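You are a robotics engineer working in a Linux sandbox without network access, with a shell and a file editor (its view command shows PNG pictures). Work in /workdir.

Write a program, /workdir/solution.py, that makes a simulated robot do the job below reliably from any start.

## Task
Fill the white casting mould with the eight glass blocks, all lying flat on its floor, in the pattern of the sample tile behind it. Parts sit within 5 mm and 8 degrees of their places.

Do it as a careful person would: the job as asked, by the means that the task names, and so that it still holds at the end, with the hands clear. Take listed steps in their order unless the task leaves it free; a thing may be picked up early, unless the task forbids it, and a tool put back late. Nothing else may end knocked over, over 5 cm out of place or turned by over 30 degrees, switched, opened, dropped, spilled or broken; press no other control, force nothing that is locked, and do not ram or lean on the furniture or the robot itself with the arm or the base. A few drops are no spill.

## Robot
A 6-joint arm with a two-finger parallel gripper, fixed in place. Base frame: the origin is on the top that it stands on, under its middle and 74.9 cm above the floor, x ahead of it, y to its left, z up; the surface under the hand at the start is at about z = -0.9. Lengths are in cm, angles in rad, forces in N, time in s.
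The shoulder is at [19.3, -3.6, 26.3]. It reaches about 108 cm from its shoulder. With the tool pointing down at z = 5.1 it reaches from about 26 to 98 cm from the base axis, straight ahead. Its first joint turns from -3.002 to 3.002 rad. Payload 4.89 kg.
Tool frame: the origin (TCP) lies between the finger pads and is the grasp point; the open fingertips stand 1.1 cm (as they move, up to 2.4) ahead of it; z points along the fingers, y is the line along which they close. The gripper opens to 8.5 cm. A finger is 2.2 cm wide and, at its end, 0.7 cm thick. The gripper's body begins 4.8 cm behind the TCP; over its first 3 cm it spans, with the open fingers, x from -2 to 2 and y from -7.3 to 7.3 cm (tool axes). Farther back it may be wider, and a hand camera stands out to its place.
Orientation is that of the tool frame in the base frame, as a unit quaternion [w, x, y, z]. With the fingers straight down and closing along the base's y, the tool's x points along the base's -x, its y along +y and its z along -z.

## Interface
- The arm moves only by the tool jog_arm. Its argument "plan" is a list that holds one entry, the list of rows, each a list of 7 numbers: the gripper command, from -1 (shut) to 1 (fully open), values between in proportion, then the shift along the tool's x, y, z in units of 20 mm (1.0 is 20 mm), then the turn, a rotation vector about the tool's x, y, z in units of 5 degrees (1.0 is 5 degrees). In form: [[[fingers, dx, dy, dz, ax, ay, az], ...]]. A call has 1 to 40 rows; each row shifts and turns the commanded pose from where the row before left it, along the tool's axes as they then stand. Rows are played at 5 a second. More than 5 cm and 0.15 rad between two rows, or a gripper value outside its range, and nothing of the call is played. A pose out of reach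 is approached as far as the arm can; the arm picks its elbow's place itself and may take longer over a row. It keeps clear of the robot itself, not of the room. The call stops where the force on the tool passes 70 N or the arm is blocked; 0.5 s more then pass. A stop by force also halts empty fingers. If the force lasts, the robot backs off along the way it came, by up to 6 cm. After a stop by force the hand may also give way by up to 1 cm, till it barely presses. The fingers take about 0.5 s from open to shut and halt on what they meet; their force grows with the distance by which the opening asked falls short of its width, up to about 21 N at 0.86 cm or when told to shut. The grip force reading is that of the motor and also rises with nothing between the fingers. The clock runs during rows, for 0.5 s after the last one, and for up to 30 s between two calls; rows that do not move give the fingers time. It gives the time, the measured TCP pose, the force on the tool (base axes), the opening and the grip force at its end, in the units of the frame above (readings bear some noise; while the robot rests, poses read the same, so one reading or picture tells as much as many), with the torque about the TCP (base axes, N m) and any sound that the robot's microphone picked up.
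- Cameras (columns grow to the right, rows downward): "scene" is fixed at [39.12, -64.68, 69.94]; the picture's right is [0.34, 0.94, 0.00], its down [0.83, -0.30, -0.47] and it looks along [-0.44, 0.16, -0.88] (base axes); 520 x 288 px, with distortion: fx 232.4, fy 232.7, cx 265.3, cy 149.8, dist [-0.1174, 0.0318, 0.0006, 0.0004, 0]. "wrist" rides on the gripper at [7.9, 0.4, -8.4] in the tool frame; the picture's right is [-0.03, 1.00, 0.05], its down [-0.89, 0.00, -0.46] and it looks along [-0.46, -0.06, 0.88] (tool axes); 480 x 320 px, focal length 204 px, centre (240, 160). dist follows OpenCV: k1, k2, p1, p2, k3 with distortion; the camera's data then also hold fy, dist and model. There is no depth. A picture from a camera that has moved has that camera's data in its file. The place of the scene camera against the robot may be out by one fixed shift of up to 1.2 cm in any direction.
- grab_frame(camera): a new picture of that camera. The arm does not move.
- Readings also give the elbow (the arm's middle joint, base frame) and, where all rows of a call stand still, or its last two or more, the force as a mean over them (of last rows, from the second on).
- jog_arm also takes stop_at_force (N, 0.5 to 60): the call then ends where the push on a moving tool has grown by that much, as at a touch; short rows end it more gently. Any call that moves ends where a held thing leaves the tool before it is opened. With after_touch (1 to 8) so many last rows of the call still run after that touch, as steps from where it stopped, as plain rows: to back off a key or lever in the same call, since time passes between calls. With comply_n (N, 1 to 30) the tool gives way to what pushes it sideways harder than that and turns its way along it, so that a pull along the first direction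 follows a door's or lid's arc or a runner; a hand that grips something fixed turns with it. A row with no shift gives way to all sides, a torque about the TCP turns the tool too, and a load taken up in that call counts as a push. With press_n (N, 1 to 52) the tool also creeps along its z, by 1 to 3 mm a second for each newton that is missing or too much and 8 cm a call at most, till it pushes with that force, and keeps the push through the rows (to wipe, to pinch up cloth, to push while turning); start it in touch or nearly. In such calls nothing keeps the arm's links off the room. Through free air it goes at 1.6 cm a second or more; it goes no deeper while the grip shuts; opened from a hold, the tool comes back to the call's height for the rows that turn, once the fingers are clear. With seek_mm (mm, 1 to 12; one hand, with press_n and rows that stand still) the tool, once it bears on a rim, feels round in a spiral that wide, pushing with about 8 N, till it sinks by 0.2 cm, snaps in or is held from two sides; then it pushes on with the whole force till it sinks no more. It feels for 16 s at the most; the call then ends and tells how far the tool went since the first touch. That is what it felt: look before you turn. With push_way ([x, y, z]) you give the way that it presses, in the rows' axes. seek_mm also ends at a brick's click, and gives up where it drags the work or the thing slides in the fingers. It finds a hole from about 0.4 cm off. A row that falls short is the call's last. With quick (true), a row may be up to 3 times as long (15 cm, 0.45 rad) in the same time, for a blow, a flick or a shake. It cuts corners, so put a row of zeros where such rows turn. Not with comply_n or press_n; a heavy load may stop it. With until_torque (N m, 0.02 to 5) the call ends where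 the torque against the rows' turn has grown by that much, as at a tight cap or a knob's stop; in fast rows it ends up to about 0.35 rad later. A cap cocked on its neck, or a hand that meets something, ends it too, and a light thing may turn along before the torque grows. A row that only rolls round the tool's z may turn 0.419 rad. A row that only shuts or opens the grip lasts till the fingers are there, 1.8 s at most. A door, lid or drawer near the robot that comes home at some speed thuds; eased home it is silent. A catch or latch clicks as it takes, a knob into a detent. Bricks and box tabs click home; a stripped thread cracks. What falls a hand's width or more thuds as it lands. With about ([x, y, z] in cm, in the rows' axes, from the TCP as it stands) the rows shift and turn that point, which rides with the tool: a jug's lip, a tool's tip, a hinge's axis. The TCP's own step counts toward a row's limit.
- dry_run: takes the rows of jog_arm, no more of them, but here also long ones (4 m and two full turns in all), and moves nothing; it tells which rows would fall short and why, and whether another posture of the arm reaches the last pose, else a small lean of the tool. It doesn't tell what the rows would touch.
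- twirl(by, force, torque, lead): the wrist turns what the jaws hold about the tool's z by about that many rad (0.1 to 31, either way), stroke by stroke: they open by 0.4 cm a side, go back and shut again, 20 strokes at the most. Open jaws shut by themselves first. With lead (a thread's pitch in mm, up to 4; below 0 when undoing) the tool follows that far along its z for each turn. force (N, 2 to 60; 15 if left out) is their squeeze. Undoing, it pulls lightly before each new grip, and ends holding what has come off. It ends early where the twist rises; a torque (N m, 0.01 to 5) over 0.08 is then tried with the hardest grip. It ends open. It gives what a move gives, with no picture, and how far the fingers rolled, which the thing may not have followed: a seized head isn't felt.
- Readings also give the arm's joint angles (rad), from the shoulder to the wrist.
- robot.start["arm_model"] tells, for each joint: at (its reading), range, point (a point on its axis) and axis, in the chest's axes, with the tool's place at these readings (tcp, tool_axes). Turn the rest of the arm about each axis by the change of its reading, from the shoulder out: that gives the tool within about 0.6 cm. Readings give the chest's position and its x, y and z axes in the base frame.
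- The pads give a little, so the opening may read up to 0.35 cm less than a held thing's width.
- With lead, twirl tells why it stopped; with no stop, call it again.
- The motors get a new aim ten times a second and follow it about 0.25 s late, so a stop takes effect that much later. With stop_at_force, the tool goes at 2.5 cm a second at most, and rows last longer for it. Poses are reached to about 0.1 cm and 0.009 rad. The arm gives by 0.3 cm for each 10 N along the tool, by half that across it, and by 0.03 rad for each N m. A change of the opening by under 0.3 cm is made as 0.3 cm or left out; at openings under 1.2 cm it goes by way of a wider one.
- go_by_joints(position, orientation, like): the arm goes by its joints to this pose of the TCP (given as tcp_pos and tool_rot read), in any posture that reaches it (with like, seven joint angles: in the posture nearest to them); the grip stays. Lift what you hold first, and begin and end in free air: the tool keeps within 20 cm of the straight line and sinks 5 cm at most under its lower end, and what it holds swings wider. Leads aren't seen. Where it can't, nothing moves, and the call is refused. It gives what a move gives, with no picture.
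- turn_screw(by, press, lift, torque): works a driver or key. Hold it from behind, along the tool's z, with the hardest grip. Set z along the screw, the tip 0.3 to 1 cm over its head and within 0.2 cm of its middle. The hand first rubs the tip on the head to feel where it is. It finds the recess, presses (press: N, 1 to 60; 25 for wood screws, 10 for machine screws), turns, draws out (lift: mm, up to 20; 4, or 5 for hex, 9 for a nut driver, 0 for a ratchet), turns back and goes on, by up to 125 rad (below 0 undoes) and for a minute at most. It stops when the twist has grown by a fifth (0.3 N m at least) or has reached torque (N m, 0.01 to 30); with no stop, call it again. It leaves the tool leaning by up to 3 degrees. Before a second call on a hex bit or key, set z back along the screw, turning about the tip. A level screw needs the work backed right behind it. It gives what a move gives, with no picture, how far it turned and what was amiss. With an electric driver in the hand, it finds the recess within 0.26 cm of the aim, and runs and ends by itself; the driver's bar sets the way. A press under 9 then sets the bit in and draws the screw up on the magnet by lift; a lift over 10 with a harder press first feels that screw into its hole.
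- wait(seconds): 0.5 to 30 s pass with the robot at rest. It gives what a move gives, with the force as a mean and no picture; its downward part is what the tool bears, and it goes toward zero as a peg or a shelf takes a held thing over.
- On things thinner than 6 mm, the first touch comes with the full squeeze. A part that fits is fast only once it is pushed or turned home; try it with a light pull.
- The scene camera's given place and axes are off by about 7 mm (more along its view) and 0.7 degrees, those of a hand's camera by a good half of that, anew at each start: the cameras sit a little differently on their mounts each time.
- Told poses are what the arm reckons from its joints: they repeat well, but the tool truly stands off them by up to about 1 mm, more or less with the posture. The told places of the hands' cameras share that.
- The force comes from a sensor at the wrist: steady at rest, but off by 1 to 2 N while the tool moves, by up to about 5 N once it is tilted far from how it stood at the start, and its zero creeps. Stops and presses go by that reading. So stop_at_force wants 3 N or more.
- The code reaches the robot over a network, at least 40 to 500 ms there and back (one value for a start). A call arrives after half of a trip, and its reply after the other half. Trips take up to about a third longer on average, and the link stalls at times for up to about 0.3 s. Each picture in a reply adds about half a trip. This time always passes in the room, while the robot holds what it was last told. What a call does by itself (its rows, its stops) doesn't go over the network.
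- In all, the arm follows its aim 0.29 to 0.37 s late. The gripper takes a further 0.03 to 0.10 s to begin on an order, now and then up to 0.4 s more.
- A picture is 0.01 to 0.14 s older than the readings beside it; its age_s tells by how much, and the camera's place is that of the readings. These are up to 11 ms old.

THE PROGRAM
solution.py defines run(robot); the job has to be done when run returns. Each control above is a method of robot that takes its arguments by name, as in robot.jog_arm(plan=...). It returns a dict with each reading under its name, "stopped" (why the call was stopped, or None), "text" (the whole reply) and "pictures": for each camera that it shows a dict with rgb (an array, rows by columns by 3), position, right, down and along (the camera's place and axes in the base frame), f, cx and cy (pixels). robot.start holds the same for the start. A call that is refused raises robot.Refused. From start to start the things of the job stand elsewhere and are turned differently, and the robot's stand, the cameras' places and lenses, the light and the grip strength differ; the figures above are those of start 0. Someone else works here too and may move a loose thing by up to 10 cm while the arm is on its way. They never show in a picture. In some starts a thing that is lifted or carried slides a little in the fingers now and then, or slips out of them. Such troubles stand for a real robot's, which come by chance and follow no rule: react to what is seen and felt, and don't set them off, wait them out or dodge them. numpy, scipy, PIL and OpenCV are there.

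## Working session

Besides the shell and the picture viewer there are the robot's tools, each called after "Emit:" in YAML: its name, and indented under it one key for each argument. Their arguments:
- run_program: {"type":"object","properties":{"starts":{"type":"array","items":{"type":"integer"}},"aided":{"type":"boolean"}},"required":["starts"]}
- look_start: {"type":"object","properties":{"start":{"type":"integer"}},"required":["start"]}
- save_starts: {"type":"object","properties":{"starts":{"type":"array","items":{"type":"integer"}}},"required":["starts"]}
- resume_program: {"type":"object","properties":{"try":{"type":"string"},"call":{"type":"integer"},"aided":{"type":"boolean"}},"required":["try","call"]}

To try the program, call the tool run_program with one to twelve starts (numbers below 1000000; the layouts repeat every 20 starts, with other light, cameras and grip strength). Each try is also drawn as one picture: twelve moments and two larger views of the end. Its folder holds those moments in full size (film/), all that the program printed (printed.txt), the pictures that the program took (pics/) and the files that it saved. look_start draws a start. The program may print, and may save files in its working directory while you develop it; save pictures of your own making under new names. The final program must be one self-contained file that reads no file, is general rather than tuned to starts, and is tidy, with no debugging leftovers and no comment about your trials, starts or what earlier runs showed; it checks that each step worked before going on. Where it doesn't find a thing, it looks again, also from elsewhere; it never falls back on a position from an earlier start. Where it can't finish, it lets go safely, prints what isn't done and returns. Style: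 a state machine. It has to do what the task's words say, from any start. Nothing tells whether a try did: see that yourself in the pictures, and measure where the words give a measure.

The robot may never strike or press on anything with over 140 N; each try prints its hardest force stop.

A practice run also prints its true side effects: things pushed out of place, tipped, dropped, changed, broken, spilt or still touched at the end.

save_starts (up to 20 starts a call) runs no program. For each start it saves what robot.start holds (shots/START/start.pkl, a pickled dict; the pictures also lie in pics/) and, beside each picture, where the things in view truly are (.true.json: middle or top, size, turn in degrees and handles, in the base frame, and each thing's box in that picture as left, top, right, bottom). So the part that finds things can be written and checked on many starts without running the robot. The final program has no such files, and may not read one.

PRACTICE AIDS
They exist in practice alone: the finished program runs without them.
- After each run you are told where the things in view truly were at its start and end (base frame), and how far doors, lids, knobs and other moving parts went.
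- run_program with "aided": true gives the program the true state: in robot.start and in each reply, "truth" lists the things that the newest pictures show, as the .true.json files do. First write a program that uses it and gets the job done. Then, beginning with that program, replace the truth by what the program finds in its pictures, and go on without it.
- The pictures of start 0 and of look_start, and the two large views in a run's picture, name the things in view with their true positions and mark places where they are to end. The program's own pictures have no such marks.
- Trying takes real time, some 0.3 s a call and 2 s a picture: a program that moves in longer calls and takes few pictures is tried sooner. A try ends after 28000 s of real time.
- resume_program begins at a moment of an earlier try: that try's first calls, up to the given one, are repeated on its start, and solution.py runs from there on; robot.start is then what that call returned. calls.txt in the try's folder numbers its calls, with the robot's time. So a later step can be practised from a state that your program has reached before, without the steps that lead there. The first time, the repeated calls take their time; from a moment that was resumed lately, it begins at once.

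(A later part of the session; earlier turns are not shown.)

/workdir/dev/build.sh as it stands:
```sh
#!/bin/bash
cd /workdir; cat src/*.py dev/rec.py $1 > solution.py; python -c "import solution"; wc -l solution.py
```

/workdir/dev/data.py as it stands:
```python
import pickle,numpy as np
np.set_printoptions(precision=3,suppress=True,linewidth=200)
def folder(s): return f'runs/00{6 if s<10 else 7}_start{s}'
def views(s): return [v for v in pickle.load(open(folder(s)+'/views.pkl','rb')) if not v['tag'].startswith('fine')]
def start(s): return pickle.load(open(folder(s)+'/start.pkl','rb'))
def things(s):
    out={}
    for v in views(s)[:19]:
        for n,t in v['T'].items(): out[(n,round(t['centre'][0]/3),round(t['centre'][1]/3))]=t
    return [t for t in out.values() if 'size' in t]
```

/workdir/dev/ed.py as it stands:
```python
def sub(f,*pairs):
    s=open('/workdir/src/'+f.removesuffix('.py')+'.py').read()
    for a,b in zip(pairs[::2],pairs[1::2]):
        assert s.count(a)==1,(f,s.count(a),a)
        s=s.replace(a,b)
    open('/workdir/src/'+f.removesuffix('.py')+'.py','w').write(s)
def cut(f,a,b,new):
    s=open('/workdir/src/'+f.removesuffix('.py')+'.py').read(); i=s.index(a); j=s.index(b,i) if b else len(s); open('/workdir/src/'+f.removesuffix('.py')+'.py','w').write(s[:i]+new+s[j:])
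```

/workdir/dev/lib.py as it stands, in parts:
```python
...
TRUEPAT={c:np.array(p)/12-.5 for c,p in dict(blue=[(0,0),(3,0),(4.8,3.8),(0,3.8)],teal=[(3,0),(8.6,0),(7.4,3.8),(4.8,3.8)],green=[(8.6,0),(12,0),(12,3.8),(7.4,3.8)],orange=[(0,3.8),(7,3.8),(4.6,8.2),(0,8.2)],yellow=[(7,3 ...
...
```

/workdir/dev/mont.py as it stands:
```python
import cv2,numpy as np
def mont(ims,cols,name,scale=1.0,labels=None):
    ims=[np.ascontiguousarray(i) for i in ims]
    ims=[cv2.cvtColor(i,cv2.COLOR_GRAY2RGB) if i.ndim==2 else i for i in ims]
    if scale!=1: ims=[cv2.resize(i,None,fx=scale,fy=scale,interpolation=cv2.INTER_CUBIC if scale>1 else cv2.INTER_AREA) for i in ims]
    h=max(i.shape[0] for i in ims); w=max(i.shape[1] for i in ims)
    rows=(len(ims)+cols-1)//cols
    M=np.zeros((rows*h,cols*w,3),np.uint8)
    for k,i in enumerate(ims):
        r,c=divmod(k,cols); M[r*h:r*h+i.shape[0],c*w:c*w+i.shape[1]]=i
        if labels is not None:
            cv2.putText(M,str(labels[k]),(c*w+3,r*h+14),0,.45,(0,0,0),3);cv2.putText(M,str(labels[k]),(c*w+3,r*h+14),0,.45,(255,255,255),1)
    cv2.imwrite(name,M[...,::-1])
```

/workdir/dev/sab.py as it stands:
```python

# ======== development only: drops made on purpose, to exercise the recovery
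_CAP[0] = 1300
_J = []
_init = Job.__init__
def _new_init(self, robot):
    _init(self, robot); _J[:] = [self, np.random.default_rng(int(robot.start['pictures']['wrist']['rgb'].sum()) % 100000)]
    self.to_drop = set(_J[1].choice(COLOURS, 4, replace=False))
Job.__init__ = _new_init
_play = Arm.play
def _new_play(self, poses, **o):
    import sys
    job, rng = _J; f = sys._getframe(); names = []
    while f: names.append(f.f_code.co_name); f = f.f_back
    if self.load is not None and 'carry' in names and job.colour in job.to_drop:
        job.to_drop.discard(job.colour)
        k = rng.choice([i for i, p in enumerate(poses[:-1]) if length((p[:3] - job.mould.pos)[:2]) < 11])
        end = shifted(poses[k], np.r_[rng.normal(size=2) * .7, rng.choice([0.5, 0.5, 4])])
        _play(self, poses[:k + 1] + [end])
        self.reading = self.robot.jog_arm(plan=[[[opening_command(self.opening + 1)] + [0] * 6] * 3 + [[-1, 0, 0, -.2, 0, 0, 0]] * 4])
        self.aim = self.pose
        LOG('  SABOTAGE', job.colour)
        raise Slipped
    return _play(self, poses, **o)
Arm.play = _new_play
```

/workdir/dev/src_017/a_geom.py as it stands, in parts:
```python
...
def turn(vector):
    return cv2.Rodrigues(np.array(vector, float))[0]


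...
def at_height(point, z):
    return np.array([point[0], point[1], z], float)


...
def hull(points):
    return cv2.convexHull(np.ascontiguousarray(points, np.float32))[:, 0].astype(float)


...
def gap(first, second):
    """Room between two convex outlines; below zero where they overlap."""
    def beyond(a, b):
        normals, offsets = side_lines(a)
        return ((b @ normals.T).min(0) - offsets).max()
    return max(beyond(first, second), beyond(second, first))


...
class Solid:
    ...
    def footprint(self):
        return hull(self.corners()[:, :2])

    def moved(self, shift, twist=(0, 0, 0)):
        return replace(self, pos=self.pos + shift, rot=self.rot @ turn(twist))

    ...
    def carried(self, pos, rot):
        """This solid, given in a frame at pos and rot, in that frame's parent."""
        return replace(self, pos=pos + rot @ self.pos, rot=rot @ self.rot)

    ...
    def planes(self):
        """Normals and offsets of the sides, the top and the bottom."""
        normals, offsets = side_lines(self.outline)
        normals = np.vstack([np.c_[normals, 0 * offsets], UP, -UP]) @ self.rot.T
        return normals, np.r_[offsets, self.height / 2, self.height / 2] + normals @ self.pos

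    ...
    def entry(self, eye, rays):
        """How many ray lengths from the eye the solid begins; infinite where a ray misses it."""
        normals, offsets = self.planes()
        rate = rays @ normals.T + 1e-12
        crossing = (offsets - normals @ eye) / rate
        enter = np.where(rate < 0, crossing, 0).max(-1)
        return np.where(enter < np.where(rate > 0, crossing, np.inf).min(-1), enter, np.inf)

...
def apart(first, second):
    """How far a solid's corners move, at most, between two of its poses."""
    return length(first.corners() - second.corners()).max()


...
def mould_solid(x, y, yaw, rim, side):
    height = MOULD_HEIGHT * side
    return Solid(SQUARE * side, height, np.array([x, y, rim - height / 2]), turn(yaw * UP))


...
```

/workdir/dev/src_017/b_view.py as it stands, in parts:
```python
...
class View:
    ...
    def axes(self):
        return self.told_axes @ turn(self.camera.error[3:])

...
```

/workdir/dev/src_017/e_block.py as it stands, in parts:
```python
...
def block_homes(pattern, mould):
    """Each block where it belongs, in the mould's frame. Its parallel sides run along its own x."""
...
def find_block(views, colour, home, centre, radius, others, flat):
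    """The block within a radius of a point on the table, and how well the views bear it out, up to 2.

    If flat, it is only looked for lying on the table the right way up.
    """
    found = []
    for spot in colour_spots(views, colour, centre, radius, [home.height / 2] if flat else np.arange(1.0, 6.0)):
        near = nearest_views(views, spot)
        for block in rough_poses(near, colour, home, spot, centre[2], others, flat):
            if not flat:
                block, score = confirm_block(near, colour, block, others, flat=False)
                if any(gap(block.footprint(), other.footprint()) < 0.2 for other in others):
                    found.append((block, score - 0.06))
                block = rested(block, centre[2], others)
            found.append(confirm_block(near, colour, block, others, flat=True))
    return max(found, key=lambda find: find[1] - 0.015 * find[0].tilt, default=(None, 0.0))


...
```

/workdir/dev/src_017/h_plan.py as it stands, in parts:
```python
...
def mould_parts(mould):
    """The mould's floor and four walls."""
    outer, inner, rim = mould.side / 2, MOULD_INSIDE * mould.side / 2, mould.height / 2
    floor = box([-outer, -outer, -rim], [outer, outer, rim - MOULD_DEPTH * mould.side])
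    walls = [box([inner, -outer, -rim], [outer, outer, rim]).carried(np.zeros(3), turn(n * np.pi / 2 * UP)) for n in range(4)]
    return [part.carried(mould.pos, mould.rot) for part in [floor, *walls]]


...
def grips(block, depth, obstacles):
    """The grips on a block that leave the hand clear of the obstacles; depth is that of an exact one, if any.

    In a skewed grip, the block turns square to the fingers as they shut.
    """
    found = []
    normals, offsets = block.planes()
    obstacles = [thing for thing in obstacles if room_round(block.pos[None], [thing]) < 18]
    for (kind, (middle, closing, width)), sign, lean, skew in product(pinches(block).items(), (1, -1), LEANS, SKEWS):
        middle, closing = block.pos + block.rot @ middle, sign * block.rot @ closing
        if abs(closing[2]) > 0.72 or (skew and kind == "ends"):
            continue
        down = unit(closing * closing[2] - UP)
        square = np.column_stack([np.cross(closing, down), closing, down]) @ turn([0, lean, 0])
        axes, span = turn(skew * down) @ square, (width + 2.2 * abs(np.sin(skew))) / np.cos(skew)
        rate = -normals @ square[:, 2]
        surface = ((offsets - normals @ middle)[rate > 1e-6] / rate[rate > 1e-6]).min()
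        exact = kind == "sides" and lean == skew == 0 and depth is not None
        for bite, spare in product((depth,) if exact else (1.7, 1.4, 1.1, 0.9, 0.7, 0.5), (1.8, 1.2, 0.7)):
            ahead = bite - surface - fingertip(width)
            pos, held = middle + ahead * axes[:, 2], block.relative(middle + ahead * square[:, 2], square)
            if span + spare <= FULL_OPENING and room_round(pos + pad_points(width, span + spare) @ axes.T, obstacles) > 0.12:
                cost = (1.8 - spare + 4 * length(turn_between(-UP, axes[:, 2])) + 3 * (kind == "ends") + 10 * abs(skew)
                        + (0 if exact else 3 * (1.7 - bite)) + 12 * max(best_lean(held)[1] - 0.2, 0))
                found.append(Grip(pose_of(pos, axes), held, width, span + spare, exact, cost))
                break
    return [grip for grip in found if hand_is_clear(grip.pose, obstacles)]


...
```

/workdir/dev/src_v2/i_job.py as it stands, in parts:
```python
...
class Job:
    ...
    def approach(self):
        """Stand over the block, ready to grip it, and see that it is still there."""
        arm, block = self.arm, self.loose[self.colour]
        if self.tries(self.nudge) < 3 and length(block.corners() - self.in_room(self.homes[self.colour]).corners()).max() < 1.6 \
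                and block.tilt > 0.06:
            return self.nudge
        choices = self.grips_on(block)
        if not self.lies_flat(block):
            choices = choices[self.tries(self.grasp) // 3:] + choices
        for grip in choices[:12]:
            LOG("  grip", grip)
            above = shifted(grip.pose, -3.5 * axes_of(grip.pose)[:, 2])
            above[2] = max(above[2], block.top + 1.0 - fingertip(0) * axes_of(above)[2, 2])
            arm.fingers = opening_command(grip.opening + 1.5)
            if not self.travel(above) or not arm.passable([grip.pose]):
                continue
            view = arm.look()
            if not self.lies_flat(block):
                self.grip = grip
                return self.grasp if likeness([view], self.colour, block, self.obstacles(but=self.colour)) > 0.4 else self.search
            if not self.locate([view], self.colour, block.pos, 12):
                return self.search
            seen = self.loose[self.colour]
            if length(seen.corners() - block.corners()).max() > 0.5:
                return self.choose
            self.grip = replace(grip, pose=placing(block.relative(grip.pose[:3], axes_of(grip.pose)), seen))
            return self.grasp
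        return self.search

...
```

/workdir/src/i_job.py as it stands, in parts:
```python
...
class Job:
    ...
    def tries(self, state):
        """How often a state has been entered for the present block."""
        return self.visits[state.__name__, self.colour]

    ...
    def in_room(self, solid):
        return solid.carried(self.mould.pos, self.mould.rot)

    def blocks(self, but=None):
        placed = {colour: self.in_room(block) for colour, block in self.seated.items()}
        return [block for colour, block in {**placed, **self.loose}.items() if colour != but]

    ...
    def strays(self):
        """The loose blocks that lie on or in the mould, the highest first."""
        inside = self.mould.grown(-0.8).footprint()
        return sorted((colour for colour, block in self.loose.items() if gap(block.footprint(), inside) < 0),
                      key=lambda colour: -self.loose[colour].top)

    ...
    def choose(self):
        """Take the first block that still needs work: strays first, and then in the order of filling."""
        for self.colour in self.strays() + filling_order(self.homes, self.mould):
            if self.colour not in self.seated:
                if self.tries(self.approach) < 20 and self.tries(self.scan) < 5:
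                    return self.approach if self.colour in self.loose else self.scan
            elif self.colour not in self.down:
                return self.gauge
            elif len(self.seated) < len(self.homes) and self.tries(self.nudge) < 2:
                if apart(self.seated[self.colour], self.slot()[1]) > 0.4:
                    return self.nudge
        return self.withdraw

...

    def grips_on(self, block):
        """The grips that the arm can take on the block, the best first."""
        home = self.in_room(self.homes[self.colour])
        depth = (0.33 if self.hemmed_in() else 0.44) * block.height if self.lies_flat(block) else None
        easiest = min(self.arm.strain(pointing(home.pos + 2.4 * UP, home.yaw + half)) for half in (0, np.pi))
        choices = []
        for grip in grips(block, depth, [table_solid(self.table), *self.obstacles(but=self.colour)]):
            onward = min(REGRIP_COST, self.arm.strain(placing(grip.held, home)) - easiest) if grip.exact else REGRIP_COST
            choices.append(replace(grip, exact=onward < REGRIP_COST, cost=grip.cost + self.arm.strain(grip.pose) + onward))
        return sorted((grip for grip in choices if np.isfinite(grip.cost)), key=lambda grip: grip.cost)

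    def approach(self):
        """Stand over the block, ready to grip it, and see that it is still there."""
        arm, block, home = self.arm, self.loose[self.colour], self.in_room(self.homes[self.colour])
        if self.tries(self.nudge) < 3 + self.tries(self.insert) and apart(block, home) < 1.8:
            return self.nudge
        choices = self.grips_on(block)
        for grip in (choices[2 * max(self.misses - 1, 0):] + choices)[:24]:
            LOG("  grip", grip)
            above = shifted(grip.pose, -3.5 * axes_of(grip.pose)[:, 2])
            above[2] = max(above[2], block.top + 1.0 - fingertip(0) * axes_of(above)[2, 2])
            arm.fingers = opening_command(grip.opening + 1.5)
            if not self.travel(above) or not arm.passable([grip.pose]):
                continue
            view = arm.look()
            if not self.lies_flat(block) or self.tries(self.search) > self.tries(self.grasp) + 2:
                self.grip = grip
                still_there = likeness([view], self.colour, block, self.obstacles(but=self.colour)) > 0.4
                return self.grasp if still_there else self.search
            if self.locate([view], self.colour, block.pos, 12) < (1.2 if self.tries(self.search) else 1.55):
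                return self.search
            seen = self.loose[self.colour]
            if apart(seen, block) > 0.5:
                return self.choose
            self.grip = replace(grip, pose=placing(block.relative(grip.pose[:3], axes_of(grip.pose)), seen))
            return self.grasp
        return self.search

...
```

```bash
cd /workdir; mv dev/src_017 dev/src_018; python dev/sum.py 018; grep -a KEY runs/018*/log.txt | grep -v thud | cut -c1-220; for p in "31 orange" "30 red" "34 teal"; do set -- $p; echo "== $p"; grep -a -B2 "SABOTAGE $2\|lost $2" runs/018_start$1/log.txt | cut -c1-140; done; grep -a -n "orange\|yellow" runs/018_start24/log.txt | grep -a -v "choose\|approach\|grasp\|carry\|insert" | cut -c1-150 | sed -n 3,75p
```

```text
018_start24 read_sample:2 approach:50 grasp:31 carry:24 insert:6 inspect:47 gauge:6 set_aside:21 lost:3 search:42 pat[0.11, 0.1] proud 0 gauge 0.00..0.03 | err 23.67 yaw 3 tilt 0 dz 1.3 #1300
018_start25 read_sample:2 approach:21 grasp:18 carry:13 lost:6 search:11 inspect:18 set_aside:5 insert:7 pat[0.05, 0.07] proud 0 gauge -0.04..-0.00 | err 0.28 yaw 1 tilt 0 dz 0.0 #607
018_start27 read_sample:2 approach:18 grasp:17 carry:12 insert:7 inspect:14 gauge:9 set_aside:5 lost:5 search:7 nudge:1 pat[0.11, 0.04] proud 0 gauge -0.01..0.02 | err 0.27 yaw 1 tilt 0 dz 0.0 #525
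018_start30 read_sample:2 measure_mould:2 approach:15 grasp:12 carry:9 lost:5 search:9 inspect:14 nudge:3 insert:5 set_aside:3 pat[0.11, 0.1] proud 0 gauge -0.03..-0.00 | err 0.39 yaw 1 tilt 0 dz 0.0 #497
018_start31 read_sample:2 approach:16 grasp:15 carry:11 lost:4 search:6 inspect:13 insert:7 set_aside:4 nudge:1 pat[0.06, 0.05] proud 0 gauge -0.05..-0.03 | err 0.23 yaw 0 tilt 0 dz 0.0 #482
018_start32 read_sample:2 approach:16 grasp:16 carry:11 insert:7 inspect:15 set_aside:5 lost:4 search:8 pat[0.1, 0.09] proud 0 gauge -0.03..-0.01 | err 0.28 yaw 0 tilt 0 dz 0.0 #519
018_start34 approach:15 grasp:13 carry:10 lost:4 search:11 inspect:15 set_aside:3 insert:6 gauge:9 nudge:3 scan:1 pat[0.17, 0.11] proud 0 gauge -0.03..-0.00 | err 0.36 yaw 1 tilt 0 dz 0.0 #546
018_start47 read_sample:2 approach:26 grasp:24 carry:13 inspect:23 gauge:9 set_aside:11 lost:6 search:18 nudge:1 pat[0.12, 0.08] proud 0 gauge 0.00..0.02 | err 0.27 yaw 1 tilt 0 dz 0.0 #808
== 31 orange
  held [-0.05 -0.14  2.61] [-0.1  -0.12  2.68]
640.40 carry orange   #403
  SABOTAGE orange
646.90 lost orange   #406
== 30 red
  held [0.   0.19 2.45] [0.02 0.22 2.36]
143.60 carry red   #87
  SABOTAGE red
150.30 lost red   #90
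== 34 teal
  held [ 0.14 -0.22  2.45] [ 0.19 -0.22  2.4 ]
192.30 carry teal   #153
  SABOTAGE teal
200.80 lost teal   #156
107:  block yellow 1.85 ([ 43.6  -50.51   0.16] -76.92 0.00) TRUE [43.4, -50.0, 0.2] -77 0
117:  block yellow 1.96 ([ 43.64 -50.5    0.16] -76.92 0.00) TRUE [43.4, -50.0, 0.2] -77 0
201:  block yellow 1.91 ([ 43.55 -50.5    0.16] -77.51 0.00) TRUE [43.4, -50.0, 0.2] -77 0
205:  block yellow 1.92 ([ 43.52 -50.51   0.16] -77.40 0.00) TRUE [43.4, -50.0, 0.2] -77 0
219:  block yellow 1.96 ([ 43.52 -50.49   0.16] -77.14 0.00) TRUE [43.4, -50.0, 0.2] -77 0
242:  block yellow 1.83 ([ 43.49 -50.45   0.16] -77.40 0.00) TRUE [43.4, -50.0, 0.2] -77 0
269:  block orange 1.91 ([ 44.48 -89.63   0.16] -119.82 0.00) TRUE [44.4, -90.2, 0.2] -119 0
272:581.10 set_aside orange   #471
278:  block orange 1.97 ([ 28.61 -74.87   0.16] -120.18 0.00) TRUE [28.5, -75.4, 0.2] -119 0
283:  SABOTAGE orange
284:606.10 lost orange   #487
285:607.20 search orange   #488
287:  block orange 1.82 ([ 32.66 -60.2    1.49] -80.44 0.00) TRUE [32.9, -60.7, 1.5] -80 0
288:612.30 inspect orange   #497
293:620.70 search orange   #506
295:  block orange 1.86 ([ 32.65 -60.18   1.49] -80.61 0.00) TRUE [32.9, -60.7, 1.5] -80 0
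296:  block yellow 1.97 ([ 43.6  -50.52   0.16] -76.94 0.00) TRUE [43.4, -50.0, 0.2] -77 0
297:628.10 inspect orange   #515
302:636.60 search orange   #524
304:  block orange 1.84 ([ 32.65 -60.18   1.49] -80.36 0.00) TRUE [32.9, -60.7, 1.5] -80 0
305:  block yellow 1.98 ([ 43.61 -50.52   0.16] -76.89 0.00) TRUE [43.4, -50.0, 0.2] -77 0
306:643.90 inspect orange   #533
311:652.60 search orange   #542
313:  block orange 1.85 ([ 32.64 -60.18   1.49] -80.20 0.00) TRUE [32.9, -60.7, 1.5] -80 0
314:  block yellow 1.97 ([ 43.59 -50.52   0.16] -76.83 0.00) TRUE [43.4, -50.0, 0.2] -77 0
315:659.80 inspect orange   #551
320:668.40 search orange   #560
322:  block orange 1.87 ([ 32.66 -60.18   1.49] -80.28 0.00) TRUE [32.9, -60.7, 1.5] -80 0
323:  block yellow 1.98 ([ 43.6  -50.51   0.16] -76.87 0.00) TRUE [43.4, -50.0, 0.2] -77 0
324:675.60 inspect orange   #569
329:684.30 search orange   #578
331:  block orange 1.87 ([ 32.65 -60.18   1.49] -80.32 0.00) TRUE [32.9, -60.7, 1.5] -80 0
332:  block yellow 1.97 ([ 43.61 -50.51   0.16] -76.82 0.00) TRUE [43.4, -50.0, 0.2] -77 0
333:691.50 inspect orange   #587
338:700.00 search orange   #596
340:  block orange 1.85 ([ 32.64 -60.19   1.49] -80.26 0.00) TRUE [32.9, -60.7, 1.5] -80 0
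341:  block yellow 1.98 ([ 43.59 -50.52   0.16] -76.77 0.00) TRUE [43.4, -50.0, 0.2] -77 0
342:707.40 inspect orange   #605
347:716.20 search orange   #614
349:  block orange 1.85 ([ 32.65 -60.19   1.49] -80.55 0.00) TRUE [32.9, -60.7, 1.5] -80 0
350:  block yellow 1.98 ([ 43.59 -50.53   0.16] -76.82 0.00) TRUE [43.4, -50.0, 0.2] -77 0
351:723.60 inspect orange   #623
356:732.60 search orange   #632
358:  block orange 1.86 ([ 32.66 -60.18   1.49] -80.38 0.00) TRUE [32.9, -60.7, 1.5] -80 0
359:  block yellow 1.98 ([ 43.61 -50.51   0.16] -76.76 0.00) TRUE [43.4, -50.0, 0.2] -77 0
360:739.80 inspect orange   #641
365:748.50 search orange   #650
367:  block orange 1.85 ([ 32.65 -60.19   1.49] -80.40 0.00) TRUE [32.9, -60.7, 1.5] -80 0
368:  block yellow 1.98 ([ 43.61 -50.52   0.16] -76.77 0.00) TRUE [43.4, -50.0, 0.2] -77 0
369:755.80 inspect orange   #659
374:764.10 search orange   #668
376:  block orange 1.86 ([ 32.65 -60.17   1.49] -80.37 0.00) TRUE [32.9, -60.7, 1.5] -80 0
377:  block yellow 1.97 ([ 43.6  -50.52   0.16] -76.82 0.00) TRUE [43.4, -50.0, 0.2] -77 0
378:771.30 inspect orange   #677
383:779.70 search orange   #686
385:  block orange 1.86 ([ 32.65 -60.18   1.49] -80.42 0.00) TRUE [32.9, -60.7, 1.5] -80 0
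386:  block yellow 1.97 ([ 43.6  -50.51   0.16] -76.94 0.00) TRUE [43.4, -50.0, 0.2] -77 0
387:787.00 inspect orange   #695
392:795.60 search orange   #704
394:  block orange 1.86 ([ 32.65 -60.19   1.49] -80.36 0.00) TRUE [32.9, -60.7, 1.5] -80 0
395:  block yellow 1.97 ([ 43.61 -50.52   0.16] -76.78 0.00) TRUE [43.4, -50.0, 0.2] -77 0
396:802.80 inspect orange   #713
401:811.40 search orange   #722
403:  block orange 1.88 ([ 32.65 -60.19   1.49] -80.46 0.00) TRUE [32.9, -60.7, 1.5] -80 0
404:  block yellow 1.97 ([ 43.6  -50.53   0.16] -76.84 0.00) TRUE [43.4, -50.0, 0.2] -77 0
405:818.80 inspect orange   #731
410:827.40 search orange   #740
412:  block orange 1.84 ([ 32.65 -60.18   1.49] -80.39 0.00) TRUE [32.9, -60.7, 1.5] -80 0
413:  block yellow 1.97 ([ 43.59 -50.52   0.16] -76.76 0.00) TRUE [43.4, -50.0, 0.2] -77 0
414:834.80 inspect orange   #749
419:843.40 search orange   #758
421:  block orange 1.84 ([ 32.65 -60.19   1.49] -80.32 0.00) TRUE [32.9, -60.7, 1.5] -80 0
422:  block yellow 1.98 ([ 43.61 -50.53   0.16] -76.79 0.00) TRUE [43.4, -50.0, 0.2] -77 0
```

```bash
cd /workdir/dev && cat > e_tmp.py <<'E'
from ed import *
sub('i_job','''        arm, block, home = self.arm, self.loose[self.colour], self.in_room(self.homes[self.colour])
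        if self.tries(self.nudge) < 3 + self.tries(self.insert) and apart(block, home) < 1.8:
''','''        arm, block = self.arm, self.loose[self.colour]
        if self.tries(self.nudge) < 3 + self.tries(self.insert) and self.slides_home(block):
''','''    def grips_on(self, block):''','''    def slides_home(self, block):
        """Whether the block lies just off its place, or on the mould's floor with a clear way to it."""
        home = self.in_room(self.homes[self.colour])
        way = hull(np.vstack([block.footprint(), home.footprint()]))
        aligned = apart(replace(block, pos=at_height(home.pos, block.pos[2])), home) < 0.6
        clear = all(gap(way, other.footprint()) > -0.5 for other in self.blocks(but=self.colour))
        return apart(block, home) < 1.8 or (aligned and clear)

    def grips_on(self, block):''','in self.strays() + filling_order','in self.strays() or filling_order')
sub('h_plan',''' or (skew and kind == "ends"):''',':','''        axes, span = turn(skew * down) @ square, (width + 2.2 * abs(np.sin(skew))) / np.cos(skew)
''','''        axes = turn(skew * down) @ square
        span = 20 - 2 * min(block.entry(middle + axes @ (x, 10 * side, 0), -side * axes[:, 1])
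                            for x, side in product((-1.1, 0, 1.1), (1, -1)))
''')
E
python e_tmp.py; cd ..; cat > dev/t.py <<'E'
from lib import *
m=mould_solid(40,-50,0,1.4,14.5); H=block_homes(TRUEPAT,m)
for c,d in (('orange',3.7),('orange',4.7),('yellow',-2),('yellow',0),('teal',0),('red',0)):
  for tw in ([0,0,0],[0,0,np.pi],[np.pi,0,0]):
    O=[H[k].carried(m.pos,m.rot) for k in H if k not in('orange','yellow',c)]+mould_parts(m)
    t=time.time(); G=sorted(grips(H[c].moved([d,0,0],tw).carried(m.pos,m.rot),None,O),key=lambda g:g.cost)
    print(c,d,len(G),G and (G[0].pose,round(G[0].width,2),round(G[0].opening,2),round(G[0].cost,1)),round(time.time()-t,1))
E
python dev/t.py; for s in 30 34; do grep -a "seats\|drag\|SABO" runs/018_start$s/log.txt | tail -n 30 | cut -c1-200 | (grep -a "drag\|SABO"; true); grep -a seats runs/018_start$s/log.txt | tail -1; done;  grep -a seats runs/016_start35/log.txt | tail -1
```

```text
orange 3.7 15 (array([ 40.61, -50.18,   2.78,  -1.62,   0.  ,   0.  ]), np.float64(5.9), np.float64(8.11), np.float64(7.1)) 1.2
orange 3.7 15 (array([ 40.92, -50.66,   3.05,   1.52,   0.  ,  -0.35]), np.float64(5.9), np.float64(8.03), np.float64(9.4)) 1.3
orange 3.7 15 (array([ 40.65, -50.97,   3.01,   1.62,   0.  ,  -0.52]), np.float64(5.9), np.float64(8.43), np.float64(26.0)) 1.3
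orange 4.7 12 (array([ 41.61, -50.18,   3.58,  -1.62,   0.  ,   0.  ]), np.float64(5.9), np.float64(8.11), np.float64(9.5)) 1.3
orange 4.7 12 (array([ 41.94, -50.1 ,   3.58,   1.52,   0.  ,   0.  ]), np.float64(5.9), np.float64(8.11), np.float64(9.5)) 1.3
orange 4.7 12 (array([ 41.54, -48.78,   3.79,  -1.52,  -0.  ,  -0.52]), np.float64(5.9), np.float64(8.43), np.float64(28.7)) 1.3
yellow -2 11 (array([ 40.9 , -50.21,   3.68,  -1.62,   0.  ,   0.17]), np.float64(6.26), np.float64(8.51), np.float64(10.8)) 1.3
yellow -2 13 (array([ 40.57, -49.7 ,   2.69,   1.52,   0.  ,   0.17]), np.float64(6.26), np.float64(8.51), np.float64(7.8)) 1.3
yellow -2 8 (array([ 40.87, -49.07,   3.81,  -1.52,  -0.  ,  -0.35]), np.float64(6.26), np.float64(8.44), np.float64(30.6)) 1.3
yellow 0 10 (array([ 42.9 , -50.21,   3.68,  -1.62,   0.  ,   0.17]), np.float64(6.26), np.float64(8.51), np.float64(10.8)) 1.3
yellow 0 12 (array([ 42.56, -49.91,   3.49,   1.82,   0.  ,   0.  ]), np.float64(6.26), np.float64(6.96), np.float64(6.5)) 1.3
yellow 0 10 (array([ 42.85, -48.64,   3.71,  -1.52,  -0.  ,  -0.52]), np.float64(6.26), np.float64(8.35), np.float64(29.2)) 1.3
teal 0 4 (array([ 40.09, -53.91,   3.97,   0.  ,   0.  ,   0.  ]), np.float64(3.53), np.float64(5.33), np.float64(2.4)) 1.3
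teal 0 4 (array([ 40.79, -54.34,   4.26,  -3.14,  -0.  ,  -0.35]), np.float64(3.53), np.float64(5.33), np.float64(5.0)) 1.3
teal 0 4 (array([ 40.09, -54.34,   3.97,  -3.14,  -0.  ,   0.  ]), np.float64(3.53), np.float64(5.33), np.float64(25.1)) 1.3
red 0 26 (array([ 40.  , -46.09,   3.97,  -0.  ,   0.  ,   0.  ]), np.float64(3.53), np.float64(5.33), np.float64(2.4)) 1.2
red 0 18 (array([ 40.  , -45.7 ,   3.97,  -3.14,   0.  ,   0.  ]), np.float64(3.53), np.float64(5.33), np.float64(2.4)) 1.3
red 0 18 (array([ 41.01, -45.7 ,   4.26,  -3.14,  -0.  ,  -0.35]), np.float64(3.53), np.float64(5.33), np.float64(23.5)) 1.3
  SABOTAGE red
  drag [1.26 0.82 0.  ] (0.00 0.20 2.50)
  SABOTAGE purple
  SABOTAGE blue
  drag [-0.02 -0.39  0.  ] (-1.50 1.80 4.80)
  drag [-0.81  0.34  0.  ] (0.00 0.80 3.10)
  SABOTAGE yellow
  seats ((red [0.18 0.12]) (tea [ 0.25 -0.15]) (pur [-0.19  0.16]) (bla [0.13 0.14]) (gre [ 0.16 -0.12]) (blu [-0.19 -0.14]) (ora [-0.09  0.01]) (yel [-0.05 -0.23]))
  SABOTAGE red
  SABOTAGE teal
  drag [-0.61 -0.69  0.  ] (1.80 0.30 3.00)
  SABOTAGE black
  drag [1.56 0.2  0.  ] (-0.40 0.80 4.90)
  drag [0.54 0.36 0.  ] (-0.40 0.90 4.90)
  SABOTAGE yellow
  seats ((red [-0.22  0.13]) (tea [ 0.11 -0.14]) (bla [-0.03  0.05]) (pur [-0.07  0.13]) (gre [ 0.12 -0.03]) (blu [-0.17 -0.16]) (ora [0.04 0.05]) (yel [0.01 0.14]))
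  seats ((red [0.28 0.14]) (pur [-0.19  0.15]) (tea [ 0.13 -0.15]) (bla [0.14 0.1 ]) (gre [ 0.17 -0.16]) (blu [-0.17 -0.17]) (ora [-0.09  0.05]) (yel [ 0.03 -0.02]))
```

```bash
cd /workdir/dev && cat > e_tmp.py <<'E'
from ed import *
sub('a_geom','crossing = (offsets - normals @ eye) / rate','crossing = (offsets - eye @ normals.T) / rate')
sub('h_plan','''        span = 20 - 2 * min(block.entry(middle + axes @ (x, 10 * side, 0), -side * axes[:, 1])
                            for x, side in product((-1.1, 0, 1.1), (1, -1)))
''','''        span = 20 * (1 - block.entry(middle + pads @ axes.T, pads * [0, -1, 0] @ axes.T).min())
''','''    found = []
    normals, offsets = block.planes()
''','''    found = []
    pads = np.array(list(product((-1.1, 0, 1.1), (10, -10), (0,))))
    normals, offsets = block.planes()
''')
E
python e_tmp.py; cd ..; python dev/t.py | head -4 | cut -c1-200;  dev/build.sh dev/sab.py; cp -r src dev/src_019; python dev/rep.py 018_start47 | cut -c1-170 | head -120
```

```text
orange 3.7 15 (array([ 40.61, -50.18,   2.78,  -1.62,   0.  ,   0.  ]), np.float64(5.9), np.float64(8.11), np.float64(7.1)) 1.3
orange 3.7 15 (array([ 40.92, -50.66,   3.05,   1.52,   0.  ,  -0.35]), np.float64(5.9), np.float64(8.03), np.float64(9.4)) 1.3
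orange 3.7 15 (array([ 40.65, -50.97,   3.01,   1.62,   0.  ,  -0.52]), np.float64(5.9), np.float64(8.43), np.float64(26.0)) 1.3
orange 4.7 12 (array([ 41.61, -50.18,   3.58,  -1.62,   0.  ,   0.  ]), np.float64(5.9), np.float64(8.11), np.float64(9.5)) 1.3
1844 solution.py
== 018_start47
TEAL#116 lost search <tea 1.73 e0.1 t180/180 y0> search <tea 1.73 e0.2 t180/180 y0> grasp set_aside ! search <tea 1.75 e0.3 t90/90 y0> grasp set_aside ! search grasp carr
BLACK#289 lost search <bla 1.59 e0.4 t90/90 y-2> grasp w3.16/3.49 set_aside search <bla 1.75 e0.4 t180/180 y0> grasp set_aside ! search <bla 1.74 e0.3 t90/90 y-94> grasp 
GREEN#471 lost search <gre 1.84 e0.3 t180/180 y0> search <gre 1.76 e0.3 t180/180 y0> dry dry dry dry dry dry dry dry grasp set_aside ! search <gre 1.82 e0.3 t90/90 y0> gr
ORANGE#634 lost search grasp carry insert nudge ! search gauge 
YELLOW#720 lost search search grasp set_aside ! search grasp carry insert gauge 
```

```bash
cd /workdir; dev/build.sh
```

```text
1819 solution.py
```

Emit:
run_program:
  starts: [36,37,38,39,40,41,42,43,44,45,46,49]
  aided: true

```text
start 36: the program ran to its end; ended at 539 s after 351 calls; force stops 0; side effects: none; picture: runs/019_start36/film.png
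truly, at the start (base frame, cm): casting mould middle [39.7, -48.0, 0.9], turned -63.0 degrees; blue glass block middle [45.0, -20.0, 0.8], turned 9.0 degrees; teal glass block middle [57.3, -53.5, 0.8], turned 129.0 degrees; green glass block middle [30.5, -31.8, 0.8], turned -75.0 degrees; orange glass block middle [57.8, -72.1, 0.8], turned 54.0 degrees; yellow glass block middle [36.7, -30.0, 0.8], turned -79.0 degrees; purple glass block middle [38.3, -64.7, 0.8], turned -97.0 degrees; red glass block middle [47.8, -64.2, 0.8], turned -82.0 degrees; black glass block middle [34.5, -18.5, 0.8], turned 173.0 degrees
truly, at the end (base frame, cm): casting mould middle [39.7, -48.1, 0.9], turned -63.0 degrees; blue glass block middle [34.4, -46.7, 2.2], turned -63.0 degrees; teal glass block middle [36.1, -49.8, 2.2], turned -63.0 degrees; green glass block middle [37.8, -53.3, 2.2], turned -63.0 degrees; orange glass block middle [38.6, -45.8, 2.2], turned -63.0 degrees; yellow glass block middle [40.7, -50.0, 2.2], turned -63.0 degrees; purple glass block middle [41.7, -42.8, 2.2], turned -63.0 degrees; red glass block middle [43.4, -46.3, 2.2], turned -63.0 degrees; black glass block middle [45.1, -49.6, 2.2], turned -64.0 degrees; sample board middle [66.0, -34.8, 8.0], turned -98.0 degrees; powder stock jar middle [30.3, -80.5, 5.6], turned 68.0 degrees
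All eight blocks lie in the mould.

start 37: the program ran to its end; ended at 529 s after 392 calls; force stops 0; side effects: none; picture: runs/019_start37/film.png
truly, at the start (base frame, cm): casting mould middle [21.7, -56.3, 0.9], turned -106.0 degrees; blue glass block middle [20.6, -39.4, 0.8], turned -7.0 degrees; teal glass block middle [39.9, -67.5, 0.8], turned 106.0 degrees; green glass block middle [25.8, -41.5, 0.8], turned -79.0 degrees; orange glass block middle [36.1, -86.9, 0.8], turned 83.0 degrees; yellow glass block middle [38.3, -54.0, 0.8], turned -77.0 degrees; purple glass block middle [17.0, -72.4, 0.8], turned 152.0 degrees; red glass block middle [27.4, -70.2, 0.8], turned -96.0 degrees; black glass block middle [37.3, -43.6, 0.8], turned 163.0 degrees; clay pot middle [30.5, -10.9, 2.0], turned -44.0 degrees; kitchen roll middle [-6.3, -75.4, 11.2], turned -14.0 degrees
truly, at the end (base frame, cm): casting mould middle [18.2, -52.0, 0.9], turned -107.0 degrees; blue glass block middle [15.2, -47.2, 2.2], turned -107.0 degrees; teal glass block middle [14.2, -50.7, 2.2], turned -107.0 degrees; green glass block middle [13.0, -54.4, 2.2], turned -107.0 degrees; orange glass block middle [18.9, -49.6, 2.2], turned -107.0 degrees; yellow glass block middle [17.6, -54.3, 2.2], turned -107.0 degrees; purple glass block middle [23.4, -49.4, 2.2], turned -106.0 degrees; red glass block middle [22.3, -53.2, 2.2], turned -107.0 degrees; black glass block middle [21.2, -57.0, 2.2], turned -107.0 degrees; kitchen roll middle [-6.3, -75.4, 11.2], turned -14.0 degrees; sample board middle [54.0, -51.8, 8.3], turned -83.0 degrees
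All eight blocks lie in the mould.

start 38: the program ran to its end; ended at 407 s after 301 calls; force stops 0; side effects: none; picture: runs/019_start38/film.png
truly, at the start (base frame, cm): casting mould middle [37.9, -49.6, 1.2], turned -90.0 degrees; blue glass block middle [28.8, -36.1, 1.1], turned 1.0 degrees; teal glass block middle [54.5, -64.9, 1.1], turned 94.0 degrees; green glass block middle [21.4, -48.5, 1.1], turned 164.0 degrees; orange glass block middle [58.5, -77.5, 1.1], turned -100.0 degrees; yellow glass block middle [40.6, -34.8, 1.1], turned 26.0 degrees; purple glass block middle [26.7, -62.8, 1.1], turned -125.0 degrees; red glass block middle [42.2, -66.5, 1.1], turned -51.0 degrees; black glass block middle [45.5, -24.5, 1.1], turned -150.0 degrees
truly, at the end (base frame, cm): casting mould middle [37.8, -49.6, 1.2], turned -90.0 degrees; blue glass block middle [33.4, -45.7, 2.5], turned -90.0 degrees; teal glass block middle [33.4, -49.4, 2.5], turned -90.0 degrees; green glass block middle [33.4, -53.5, 2.5], turned -90.0 degrees; orange glass block middle [37.9, -47.0, 2.5], turned -90.0 degrees; yellow glass block middle [37.9, -52.0, 2.5], turned -90.0 degrees; purple glass block middle [42.2, -45.5, 2.5], turned -90.0 degrees; red glass block middle [42.2, -49.5, 2.5], turned -90.0 degrees; black glass block middle [42.2, -53.6, 2.5], turned -90.0 degrees; sample board middle [62.6, -44.6, 8.8], turned -85.0 degrees
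All eight blocks lie in the mould.

start 39: the program ran to its end; ended at 438 s after 337 calls; force stops 0; side effects: none; picture: runs/019_start39/film.png
truly, at the start (base frame, cm): casting mould middle [19.3, -58.0, 0.3], turned -107.0 degrees; blue glass block middle [23.9, -27.4, 0.2], turned -51.0 degrees; teal glass block middle [23.4, -73.3, 0.2], turned 71.0 degrees; green glass block middle [2.1, -44.2, 0.2], turned 176.0 degrees; orange glass block middle [18.0, -87.2, 0.2], turned 158.0 degrees; yellow glass block middle [23.1, -42.7, 0.2], turned -69.0 degrees; purple glass block middle [-0.1, -67.3, 0.2], turned 102.0 degrees; red glass block middle [14.6, -74.0, 0.2], turned 50.0 degrees; black glass block middle [34.1, -48.4, 0.2], turned 117.0 degrees; sample board middle [39.6, -66.0, 7.4], turned -104.0 degrees
truly, at the end (base frame, cm): casting mould middle [19.3, -58.0, 0.3], turned -107.0 degrees; blue glass block middle [16.4, -53.3, 1.5], turned -107.0 degrees; teal glass block middle [15.4, -56.6, 1.5], turned -107.0 degrees; green glass block middle [14.2, -60.4, 1.5], turned -107.0 degrees; orange glass block middle [20.0, -55.6, 1.5], turned -106.0 degrees; yellow glass block middle [18.7, -60.2, 1.5], turned -107.0 degrees; purple glass block middle [24.4, -55.6, 1.5], turned -107.0 degrees; red glass block middle [23.2, -59.2, 1.5], turned -107.0 degrees; black glass block middle [22.1, -62.9, 1.5], turned -107.0 degrees; sample board middle [39.6, -66.0, 7.4], turned -104.0 degrees
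All eight blocks lie in the mould.

start 40: the program ran to its end; ended at 48 s after 61 calls; force stops 0; side effects: none; picture: runs/019_start40/film.png
truly, at the start (base frame, cm): casting mould middle [20.6, -54.4, 0.2], turned -109.0 degrees; blue glass block middle [29.9, -23.1, 0.1], turned -31.0 degrees; teal glass block middle [25.5, -77.1, 0.1], turned 52.0 degrees; green glass block middle [9.8, -39.5, 0.1], turned -99.0 degrees; orange glass block middle [15.1, -76.1, 0.1], turned -120.0 degrees; yellow glass block middle [25.7, -40.5, 0.1], turned -39.0 degrees; purple glass block middle [7.1, -62.9, 0.1], turned -153.0 degrees; red glass block middle [19.1, -67.2, 0.1], turned -82.0 degrees; black glass block middle [43.8, -38.0, 0.1], turned 18.0 degrees; sample board middle [45.9, -53.0, 7.0], turned -119.0 degrees
truly, at the end (base frame, cm): casting mould middle [20.6, -54.4, 0.2], turned -109.0 degrees; blue glass block middle [29.9, -23.1, 0.1], turned -31.0 degrees; teal glass block middle [25.5, -77.1, 0.1], turned 52.0 degrees; green glass block middle [9.8, -39.5, 0.1], turned -99.0 degrees; yellow glass block middle [25.7, -40.5, 0.1], turned -39.0 degrees; purple glass block middle [7.1, -62.9, 0.1], turned -153.0 degrees; black glass block middle [43.8, -38.0, 0.1], turned 18.0 degrees; sample board middle [45.9, -53.0, 7.0], turned -119.0 degrees
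Not done; not in place: red, orange, yellow, green, teal, blue, purple, black

start 41: the program ran to its end; ended at 497 s after 304 calls; force stops 0; side effects: none; picture: runs/019_start41/film.png
truly, at the start (base frame, cm): casting mould middle [39.8, -50.4, 1.1], turned 48.0 degrees; blue glass block middle [29.2, -25.5, 1.0], turned 28.0 degrees; teal glass block middle [54.8, -63.6, 1.0], turned 76.0 degrees; green glass block middle [20.1, -33.5, 1.0], turned -74.0 degrees; orange glass block middle [52.4, -76.2, 1.0], turned 25.0 degrees; yellow glass block middle [37.9, -29.8, 1.0], turned -71.0 degrees; purple glass block middle [26.7, -64.9, 1.0], turned 105.0 degrees; red glass block middle [46.7, -64.9, 1.0], turned -158.0 degrees; black glass block middle [44.4, -23.4, 1.0], turned -175.0 degrees; kitchen roll middle [29.0, -81.8, 11.4], turned -35.0 degrees
truly, at the end (base frame, cm): casting mould middle [39.7, -50.5, 1.1], turned 47.0 degrees; blue glass block middle [34.1, -51.1, 2.4], turned -43.0 degrees; teal glass block middle [36.7, -53.5, 2.4], turned -43.0 degrees; green glass block middle [39.7, -56.2, 2.4], turned -42.0 degrees; orange glass block middle [37.9, -48.7, 2.4], turned -43.0 degrees; yellow glass block middle [41.5, -52.0, 2.4], turned -43.0 degrees; purple glass block middle [39.7, -44.7, 2.4], turned -42.0 degrees; red glass block middle [42.6, -47.3, 2.4], turned -43.0 degrees; black glass block middle [45.5, -50.0, 2.4], turned -43.0 degrees; sample board middle [64.1, -45.2, 8.5], turned -57.0 degrees; kitchen roll middle [29.0, -81.8, 11.4], turned -35.0 degrees; powder stock jar middle [60.1, -88.8, 5.7], turned -25.0 degrees
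All eight blocks lie in the mould.

start 42: the program ran to its end; ended at 419 s after 308 calls; force stops 0; side effects: none; picture: runs/019_start42/film.png
truly, at the start (base frame, cm): casting mould middle [48.5, -35.9, 0.2], turned -72.0 degrees; blue glass block middle [39.1, -9.9, 0.1], turned -11.0 degrees; teal glass block middle [65.5, -48.7, 0.1], turned 81.0 degrees; green glass block middle [43.9, -22.2, 0.1], turned -7.0 degrees; orange glass block middle [71.2, -58.5, 0.1], turned 10.0 degrees; yellow glass block middle [57.9, -21.2, 0.1], turned 128.0 degrees; purple glass block middle [48.8, -53.0, 0.1], turned -64.0 degrees; red glass block middle [67.5, -31.9, 0.1], turned 96.0 degrees; black glass block middle [57.2, -8.8, 0.1], turned 177.0 degrees; sample board middle [72.8, -15.9, 7.1], turned -65.0 degrees; pen pot middle [61.7, 7.9, 3.8], turned 66.0 degrees
truly, at the end (base frame, cm): casting mould middle [48.7, -35.8, 0.2], turned -73.0 degrees; blue glass block middle [43.8, -33.7, 1.4], turned -73.0 degrees; teal glass block middle [44.8, -36.8, 1.4], turned -73.0 degrees; green glass block middle [45.9, -40.4, 1.4], turned -73.0 degrees; orange glass block middle [48.1, -33.6, 1.4], turned -72.0 degrees; yellow glass block middle [49.4, -38.0, 1.4], turned -73.0 degrees; purple glass block middle [51.4, -31.1, 1.4], turned -72.0 degrees; red glass block middle [52.4, -34.5, 1.4], turned -73.0 degrees; black glass block middle [53.6, -38.2, 1.4], turned -73.0 degrees; sample board middle [72.8, -15.9, 7.1], turned -65.0 degrees
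truly, parts that move: small spray bottle trigger turns from 0 (shut) to 20 (open) degrees: -0 at the start, -0 to -0 on the way, -0 at the end
All eight blocks lie in the mould.

start 43: the program ran to its end; ended at 473 s after 321 calls; force stops 0; side effects: none; picture: runs/019_start43/film.png
truly, at the start (base frame, cm): casting mould middle [67.6, -18.4, 0.9], turned -28.0 degrees; blue glass block middle [42.7, -4.0, 0.8], turned 10.0 degrees; teal glass block middle [89.5, -17.0, 0.8], turned 102.0 degrees; green glass block middle [56.1, -26.4, 0.8], turned -46.0 degrees; orange glass block middle [96.2, -27.7, 0.8], turned -75.0 degrees; yellow glass block middle [54.8, -4.9, 0.8], turned -3.0 degrees; purple glass block middle [78.9, -36.9, 0.8], turned -81.0 degrees; red glass block middle [81.3, -21.5, 0.8], turned -85.0 degrees; black glass block middle [50.1, 5.3, 0.8], turned -150.0 degrees; pen pot middle [61.7, 31.4, 4.1], turned -177.0 degrees; sample board middle [77.9, 1.3, 8.8], turned -18.0 degrees; blue glass puck middle [38.3, 24.2, 0.4], turned -38.0 degrees; clay pot middle [32.9, 7.6, 2.0], turned -39.0 degrees; support bar middle [26.3, 19.0, 0.2], turned 66.0 degrees
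truly, at the end (base frame, cm): casting mould middle [66.3, -13.0, 0.9], turned -28.0 degrees; blue glass block middle [60.5, -15.1, 2.3], turned -28.0 degrees; teal glass block middle [64.0, -16.9, 2.3], turned -28.0 degrees; green glass block middle [67.8, -19.0, 2.3], turned -28.0 degrees; orange glass block middle [64.0, -11.6, 2.3], turned -30.0 degrees; yellow glass block middle [68.6, -14.1, 2.3], turned -28.0 degrees; purple glass block middle [64.7, -6.9, 2.3], turned -28.0 degrees; red glass block middle [68.4, -8.9, 2.3], turned -28.0 degrees; black glass block middle [72.2, -11.0, 2.3], turned -28.0 degrees; sample board middle [77.9, 1.3, 8.8], turned -18.0 degrees; kitchen roll middle [87.6, -51.9, 11.1], turned -111.0 degrees
All eight blocks lie in the mould.

start 44: the program ran to its end; ended at 566 s after 316 calls; force stops 0; side effects: none; picture: runs/019_start44/film.png
truly, at the start (base frame, cm): casting mould middle [32.6, -58.8, 0.3], turned -80.0 degrees; blue glass block middle [34.1, -43.2, 0.2], turned 16.0 degrees; teal glass block middle [46.8, -75.9, 0.2], turned 122.0 degrees; green glass block middle [16.9, -56.1, 0.2], turned 22.0 degrees; orange glass block middle [44.4, -90.2, 0.2], turned -119.0 degrees; yellow glass block middle [43.4, -50.0, 0.2], turned -77.0 degrees; purple glass block middle [13.7, -73.5, 0.2], turned -92.0 degrees; red glass block middle [36.0, -74.7, 0.2], turned -51.0 degrees; black glass block middle [44.5, -38.7, 0.2], turned -174.0 degrees; kitchen roll middle [3.3, -95.3, 10.6], turned -149.0 degrees
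truly, at the end (base frame, cm): casting mould middle [32.6, -58.8, 0.3], turned -80.0 degrees; blue glass block middle [28.0, -55.9, 1.5], turned -81.0 degrees; teal glass block middle [28.6, -59.3, 1.5], turned -81.0 degrees; green glass block middle [29.2, -63.1, 1.5], turned -81.0 degrees; orange glass block middle [32.3, -56.4, 1.5], turned -80.0 degrees; yellow glass block middle [33.1, -61.0, 1.5], turned -81.0 degrees; purple glass block middle [36.0, -54.4, 1.5], turned -80.0 degrees; red glass block middle [36.6, -58.1, 1.5], turned -80.0 degrees; black glass block middle [37.2, -61.9, 1.5], turned -81.0 degrees; sample board middle [57.0, -58.3, 7.3], turned -72.0 degrees
All eight blocks lie in the mould.

start 45: the program ran to its end; ended at 427 s after 333 calls; force stops 0; side effects: none; picture: runs/019_start45/film.png
truly, at the start (base frame, cm): casting mould middle [22.8, -54.9, 0.2], turned -99.0 degrees; blue glass block middle [29.0, -24.0, 0.1], turned -72.0 degrees; teal glass block middle [28.5, -73.2, 0.1], turned -56.0 degrees; green glass block middle [7.7, -41.1, 0.1], turned -178.0 degrees; orange glass block middle [28.5, -82.2, 0.1], turned -141.0 degrees; yellow glass block middle [26.7, -35.9, 0.1], turned -41.0 degrees; purple glass block middle [5.7, -58.9, 0.1], turned -140.0 degrees; red glass block middle [20.5, -69.8, 0.1], turned -85.0 degrees; black glass block middle [36.2, -32.6, 0.1], turned 136.0 degrees; sample board middle [47.9, -54.3, 7.4], turned -120.0 degrees
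truly, at the end (base frame, cm): casting mould middle [22.9, -54.9, 0.2], turned -99.0 degrees; blue glass block middle [19.4, -50.6, 1.5], turned -99.0 degrees; teal glass block middle [18.8, -54.1, 1.5], turned -99.0 degrees; green glass block middle [18.2, -58.0, 1.5], turned -99.0 degrees; orange glass block middle [23.3, -52.5, 1.5], turned -99.0 degrees; yellow glass block middle [22.6, -57.3, 1.5], turned -99.0 degrees; purple glass block middle [27.6, -51.8, 1.5], turned -99.0 degrees; red glass block middle [27.0, -55.6, 1.5], turned -99.0 degrees; black glass block middle [26.4, -59.4, 1.5], turned -99.0 degrees; sample board middle [47.9, -54.3, 7.4], turned -120.0 degrees
All eight blocks lie in the mould.

start 46: the program ran to its end; ended at 547 s after 349 calls; force stops 0; side effects: none; picture: runs/019_start46/film.png
truly, at the start (base frame, cm): casting mould middle [25.6, -63.8, 0.8], turned -94.0 degrees; blue glass block middle [39.0, -36.6, 0.7], turned -66.0 degrees; teal glass block middle [42.0, -82.3, 0.7], turned 98.0 degrees; green glass block middle [9.8, -52.1, 0.7], turned -84.0 degrees; orange glass block middle [36.6, -92.1, 0.7], turned 39.0 degrees; yellow glass block middle [28.0, -47.3, 0.7], turned -119.0 degrees; purple glass block middle [12.4, -69.0, 0.7], turned -51.0 degrees; red glass block middle [29.4, -80.2, 0.7], turned -102.0 degrees; black glass block middle [38.3, -49.9, 0.7], turned 163.0 degrees; pen pot middle [56.4, -31.9, 4.3], turned 68.0 degrees; blue glass puck middle [35.3, -21.0, 0.5], turned -98.0 degrees; clay pot middle [25.7, -22.1, 1.9], turned -52.0 degrees; sample board middle [50.0, -63.6, 8.5], turned -76.0 degrees; support bar middle [32.7, -9.1, 0.3], turned -6.0 degrees
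truly, at the end (base frame, cm): casting mould middle [25.6, -63.7, 0.8], turned -94.0 degrees; blue glass block middle [21.4, -59.5, 2.1], turned -94.0 degrees; teal glass block middle [21.2, -63.2, 2.1], turned -94.0 degrees; green glass block middle [21.0, -67.3, 2.1], turned -94.0 degrees; orange glass block middle [25.8, -61.0, 2.1], turned -94.0 degrees; yellow glass block middle [25.5, -66.1, 2.1], turned -94.0 degrees; purple glass block middle [30.2, -59.9, 2.1], turned -94.0 degrees; red glass block middle [30.0, -63.9, 2.1], turned -94.0 degrees; black glass block middle [29.8, -68.1, 2.1], turned -94.0 degrees; sample board middle [50.0, -63.6, 8.5], turned -76.0 degrees; powder stock jar middle [-7.3, -59.8, 5.3], turned -17.0 degrees; kitchen roll middle [57.0, -87.2, 11.0], turned 15.0 degrees
truly, parts that move: small spray bottle trigger turns from 0 (shut) to 20 (open) degrees: -0 at the start, -0 to -0 on the way, -0 at the end
All eight blocks lie in the mould.

start 49: the program ran to its end; ended at 478 s after 352 calls; force stops 0; side effects: none; picture: runs/019_start49/film.png
truly, at the start (base frame, cm): casting mould middle [34.1, -58.6, 1.2], turned -97.0 degrees; blue glass block middle [37.3, -31.1, 1.1], turned -38.0 degrees; teal glass block middle [55.0, -71.2, 1.1], turned -116.0 degrees; green glass block middle [22.0, -50.5, 1.1], turned -70.0 degrees; orange glass block middle [42.2, -82.1, 1.1], turned -11.0 degrees; yellow glass block middle [35.0, -42.4, 1.1], turned -28.0 degrees; purple glass block middle [32.5, -78.9, 1.1], turned -121.0 degrees; red glass block middle [41.6, -73.2, 1.1], turned -66.0 degrees; black glass block middle [47.9, -38.7, 1.1], turned -127.0 degrees
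truly, at the end (base frame, cm): casting mould middle [34.2, -58.6, 1.2], turned -98.0 degrees; blue glass block middle [30.2, -54.0, 2.6], turned -98.0 degrees; teal glass block middle [29.8, -57.8, 2.6], turned -97.0 degrees; green glass block middle [29.2, -62.0, 2.6], turned -98.0 degrees; orange glass block middle [34.5, -55.8, 2.6], turned -98.0 degrees; yellow glass block middle [33.8, -60.9, 2.6], turned -97.0 degrees; purple glass block middle [39.2, -55.0, 2.6], turned -98.0 degrees; red glass block middle [38.7, -59.2, 2.6], turned -98.0 degrees; black glass block middle [38.1, -63.4, 2.6], turned -98.0 degrees; sample board middle [54.9, -54.1, 9.1], turned -99.0 degrees; powder stock jar middle [19.9, -91.5, 5.7], turned -134.0 degrees
All eight blocks lie in the mould.
```

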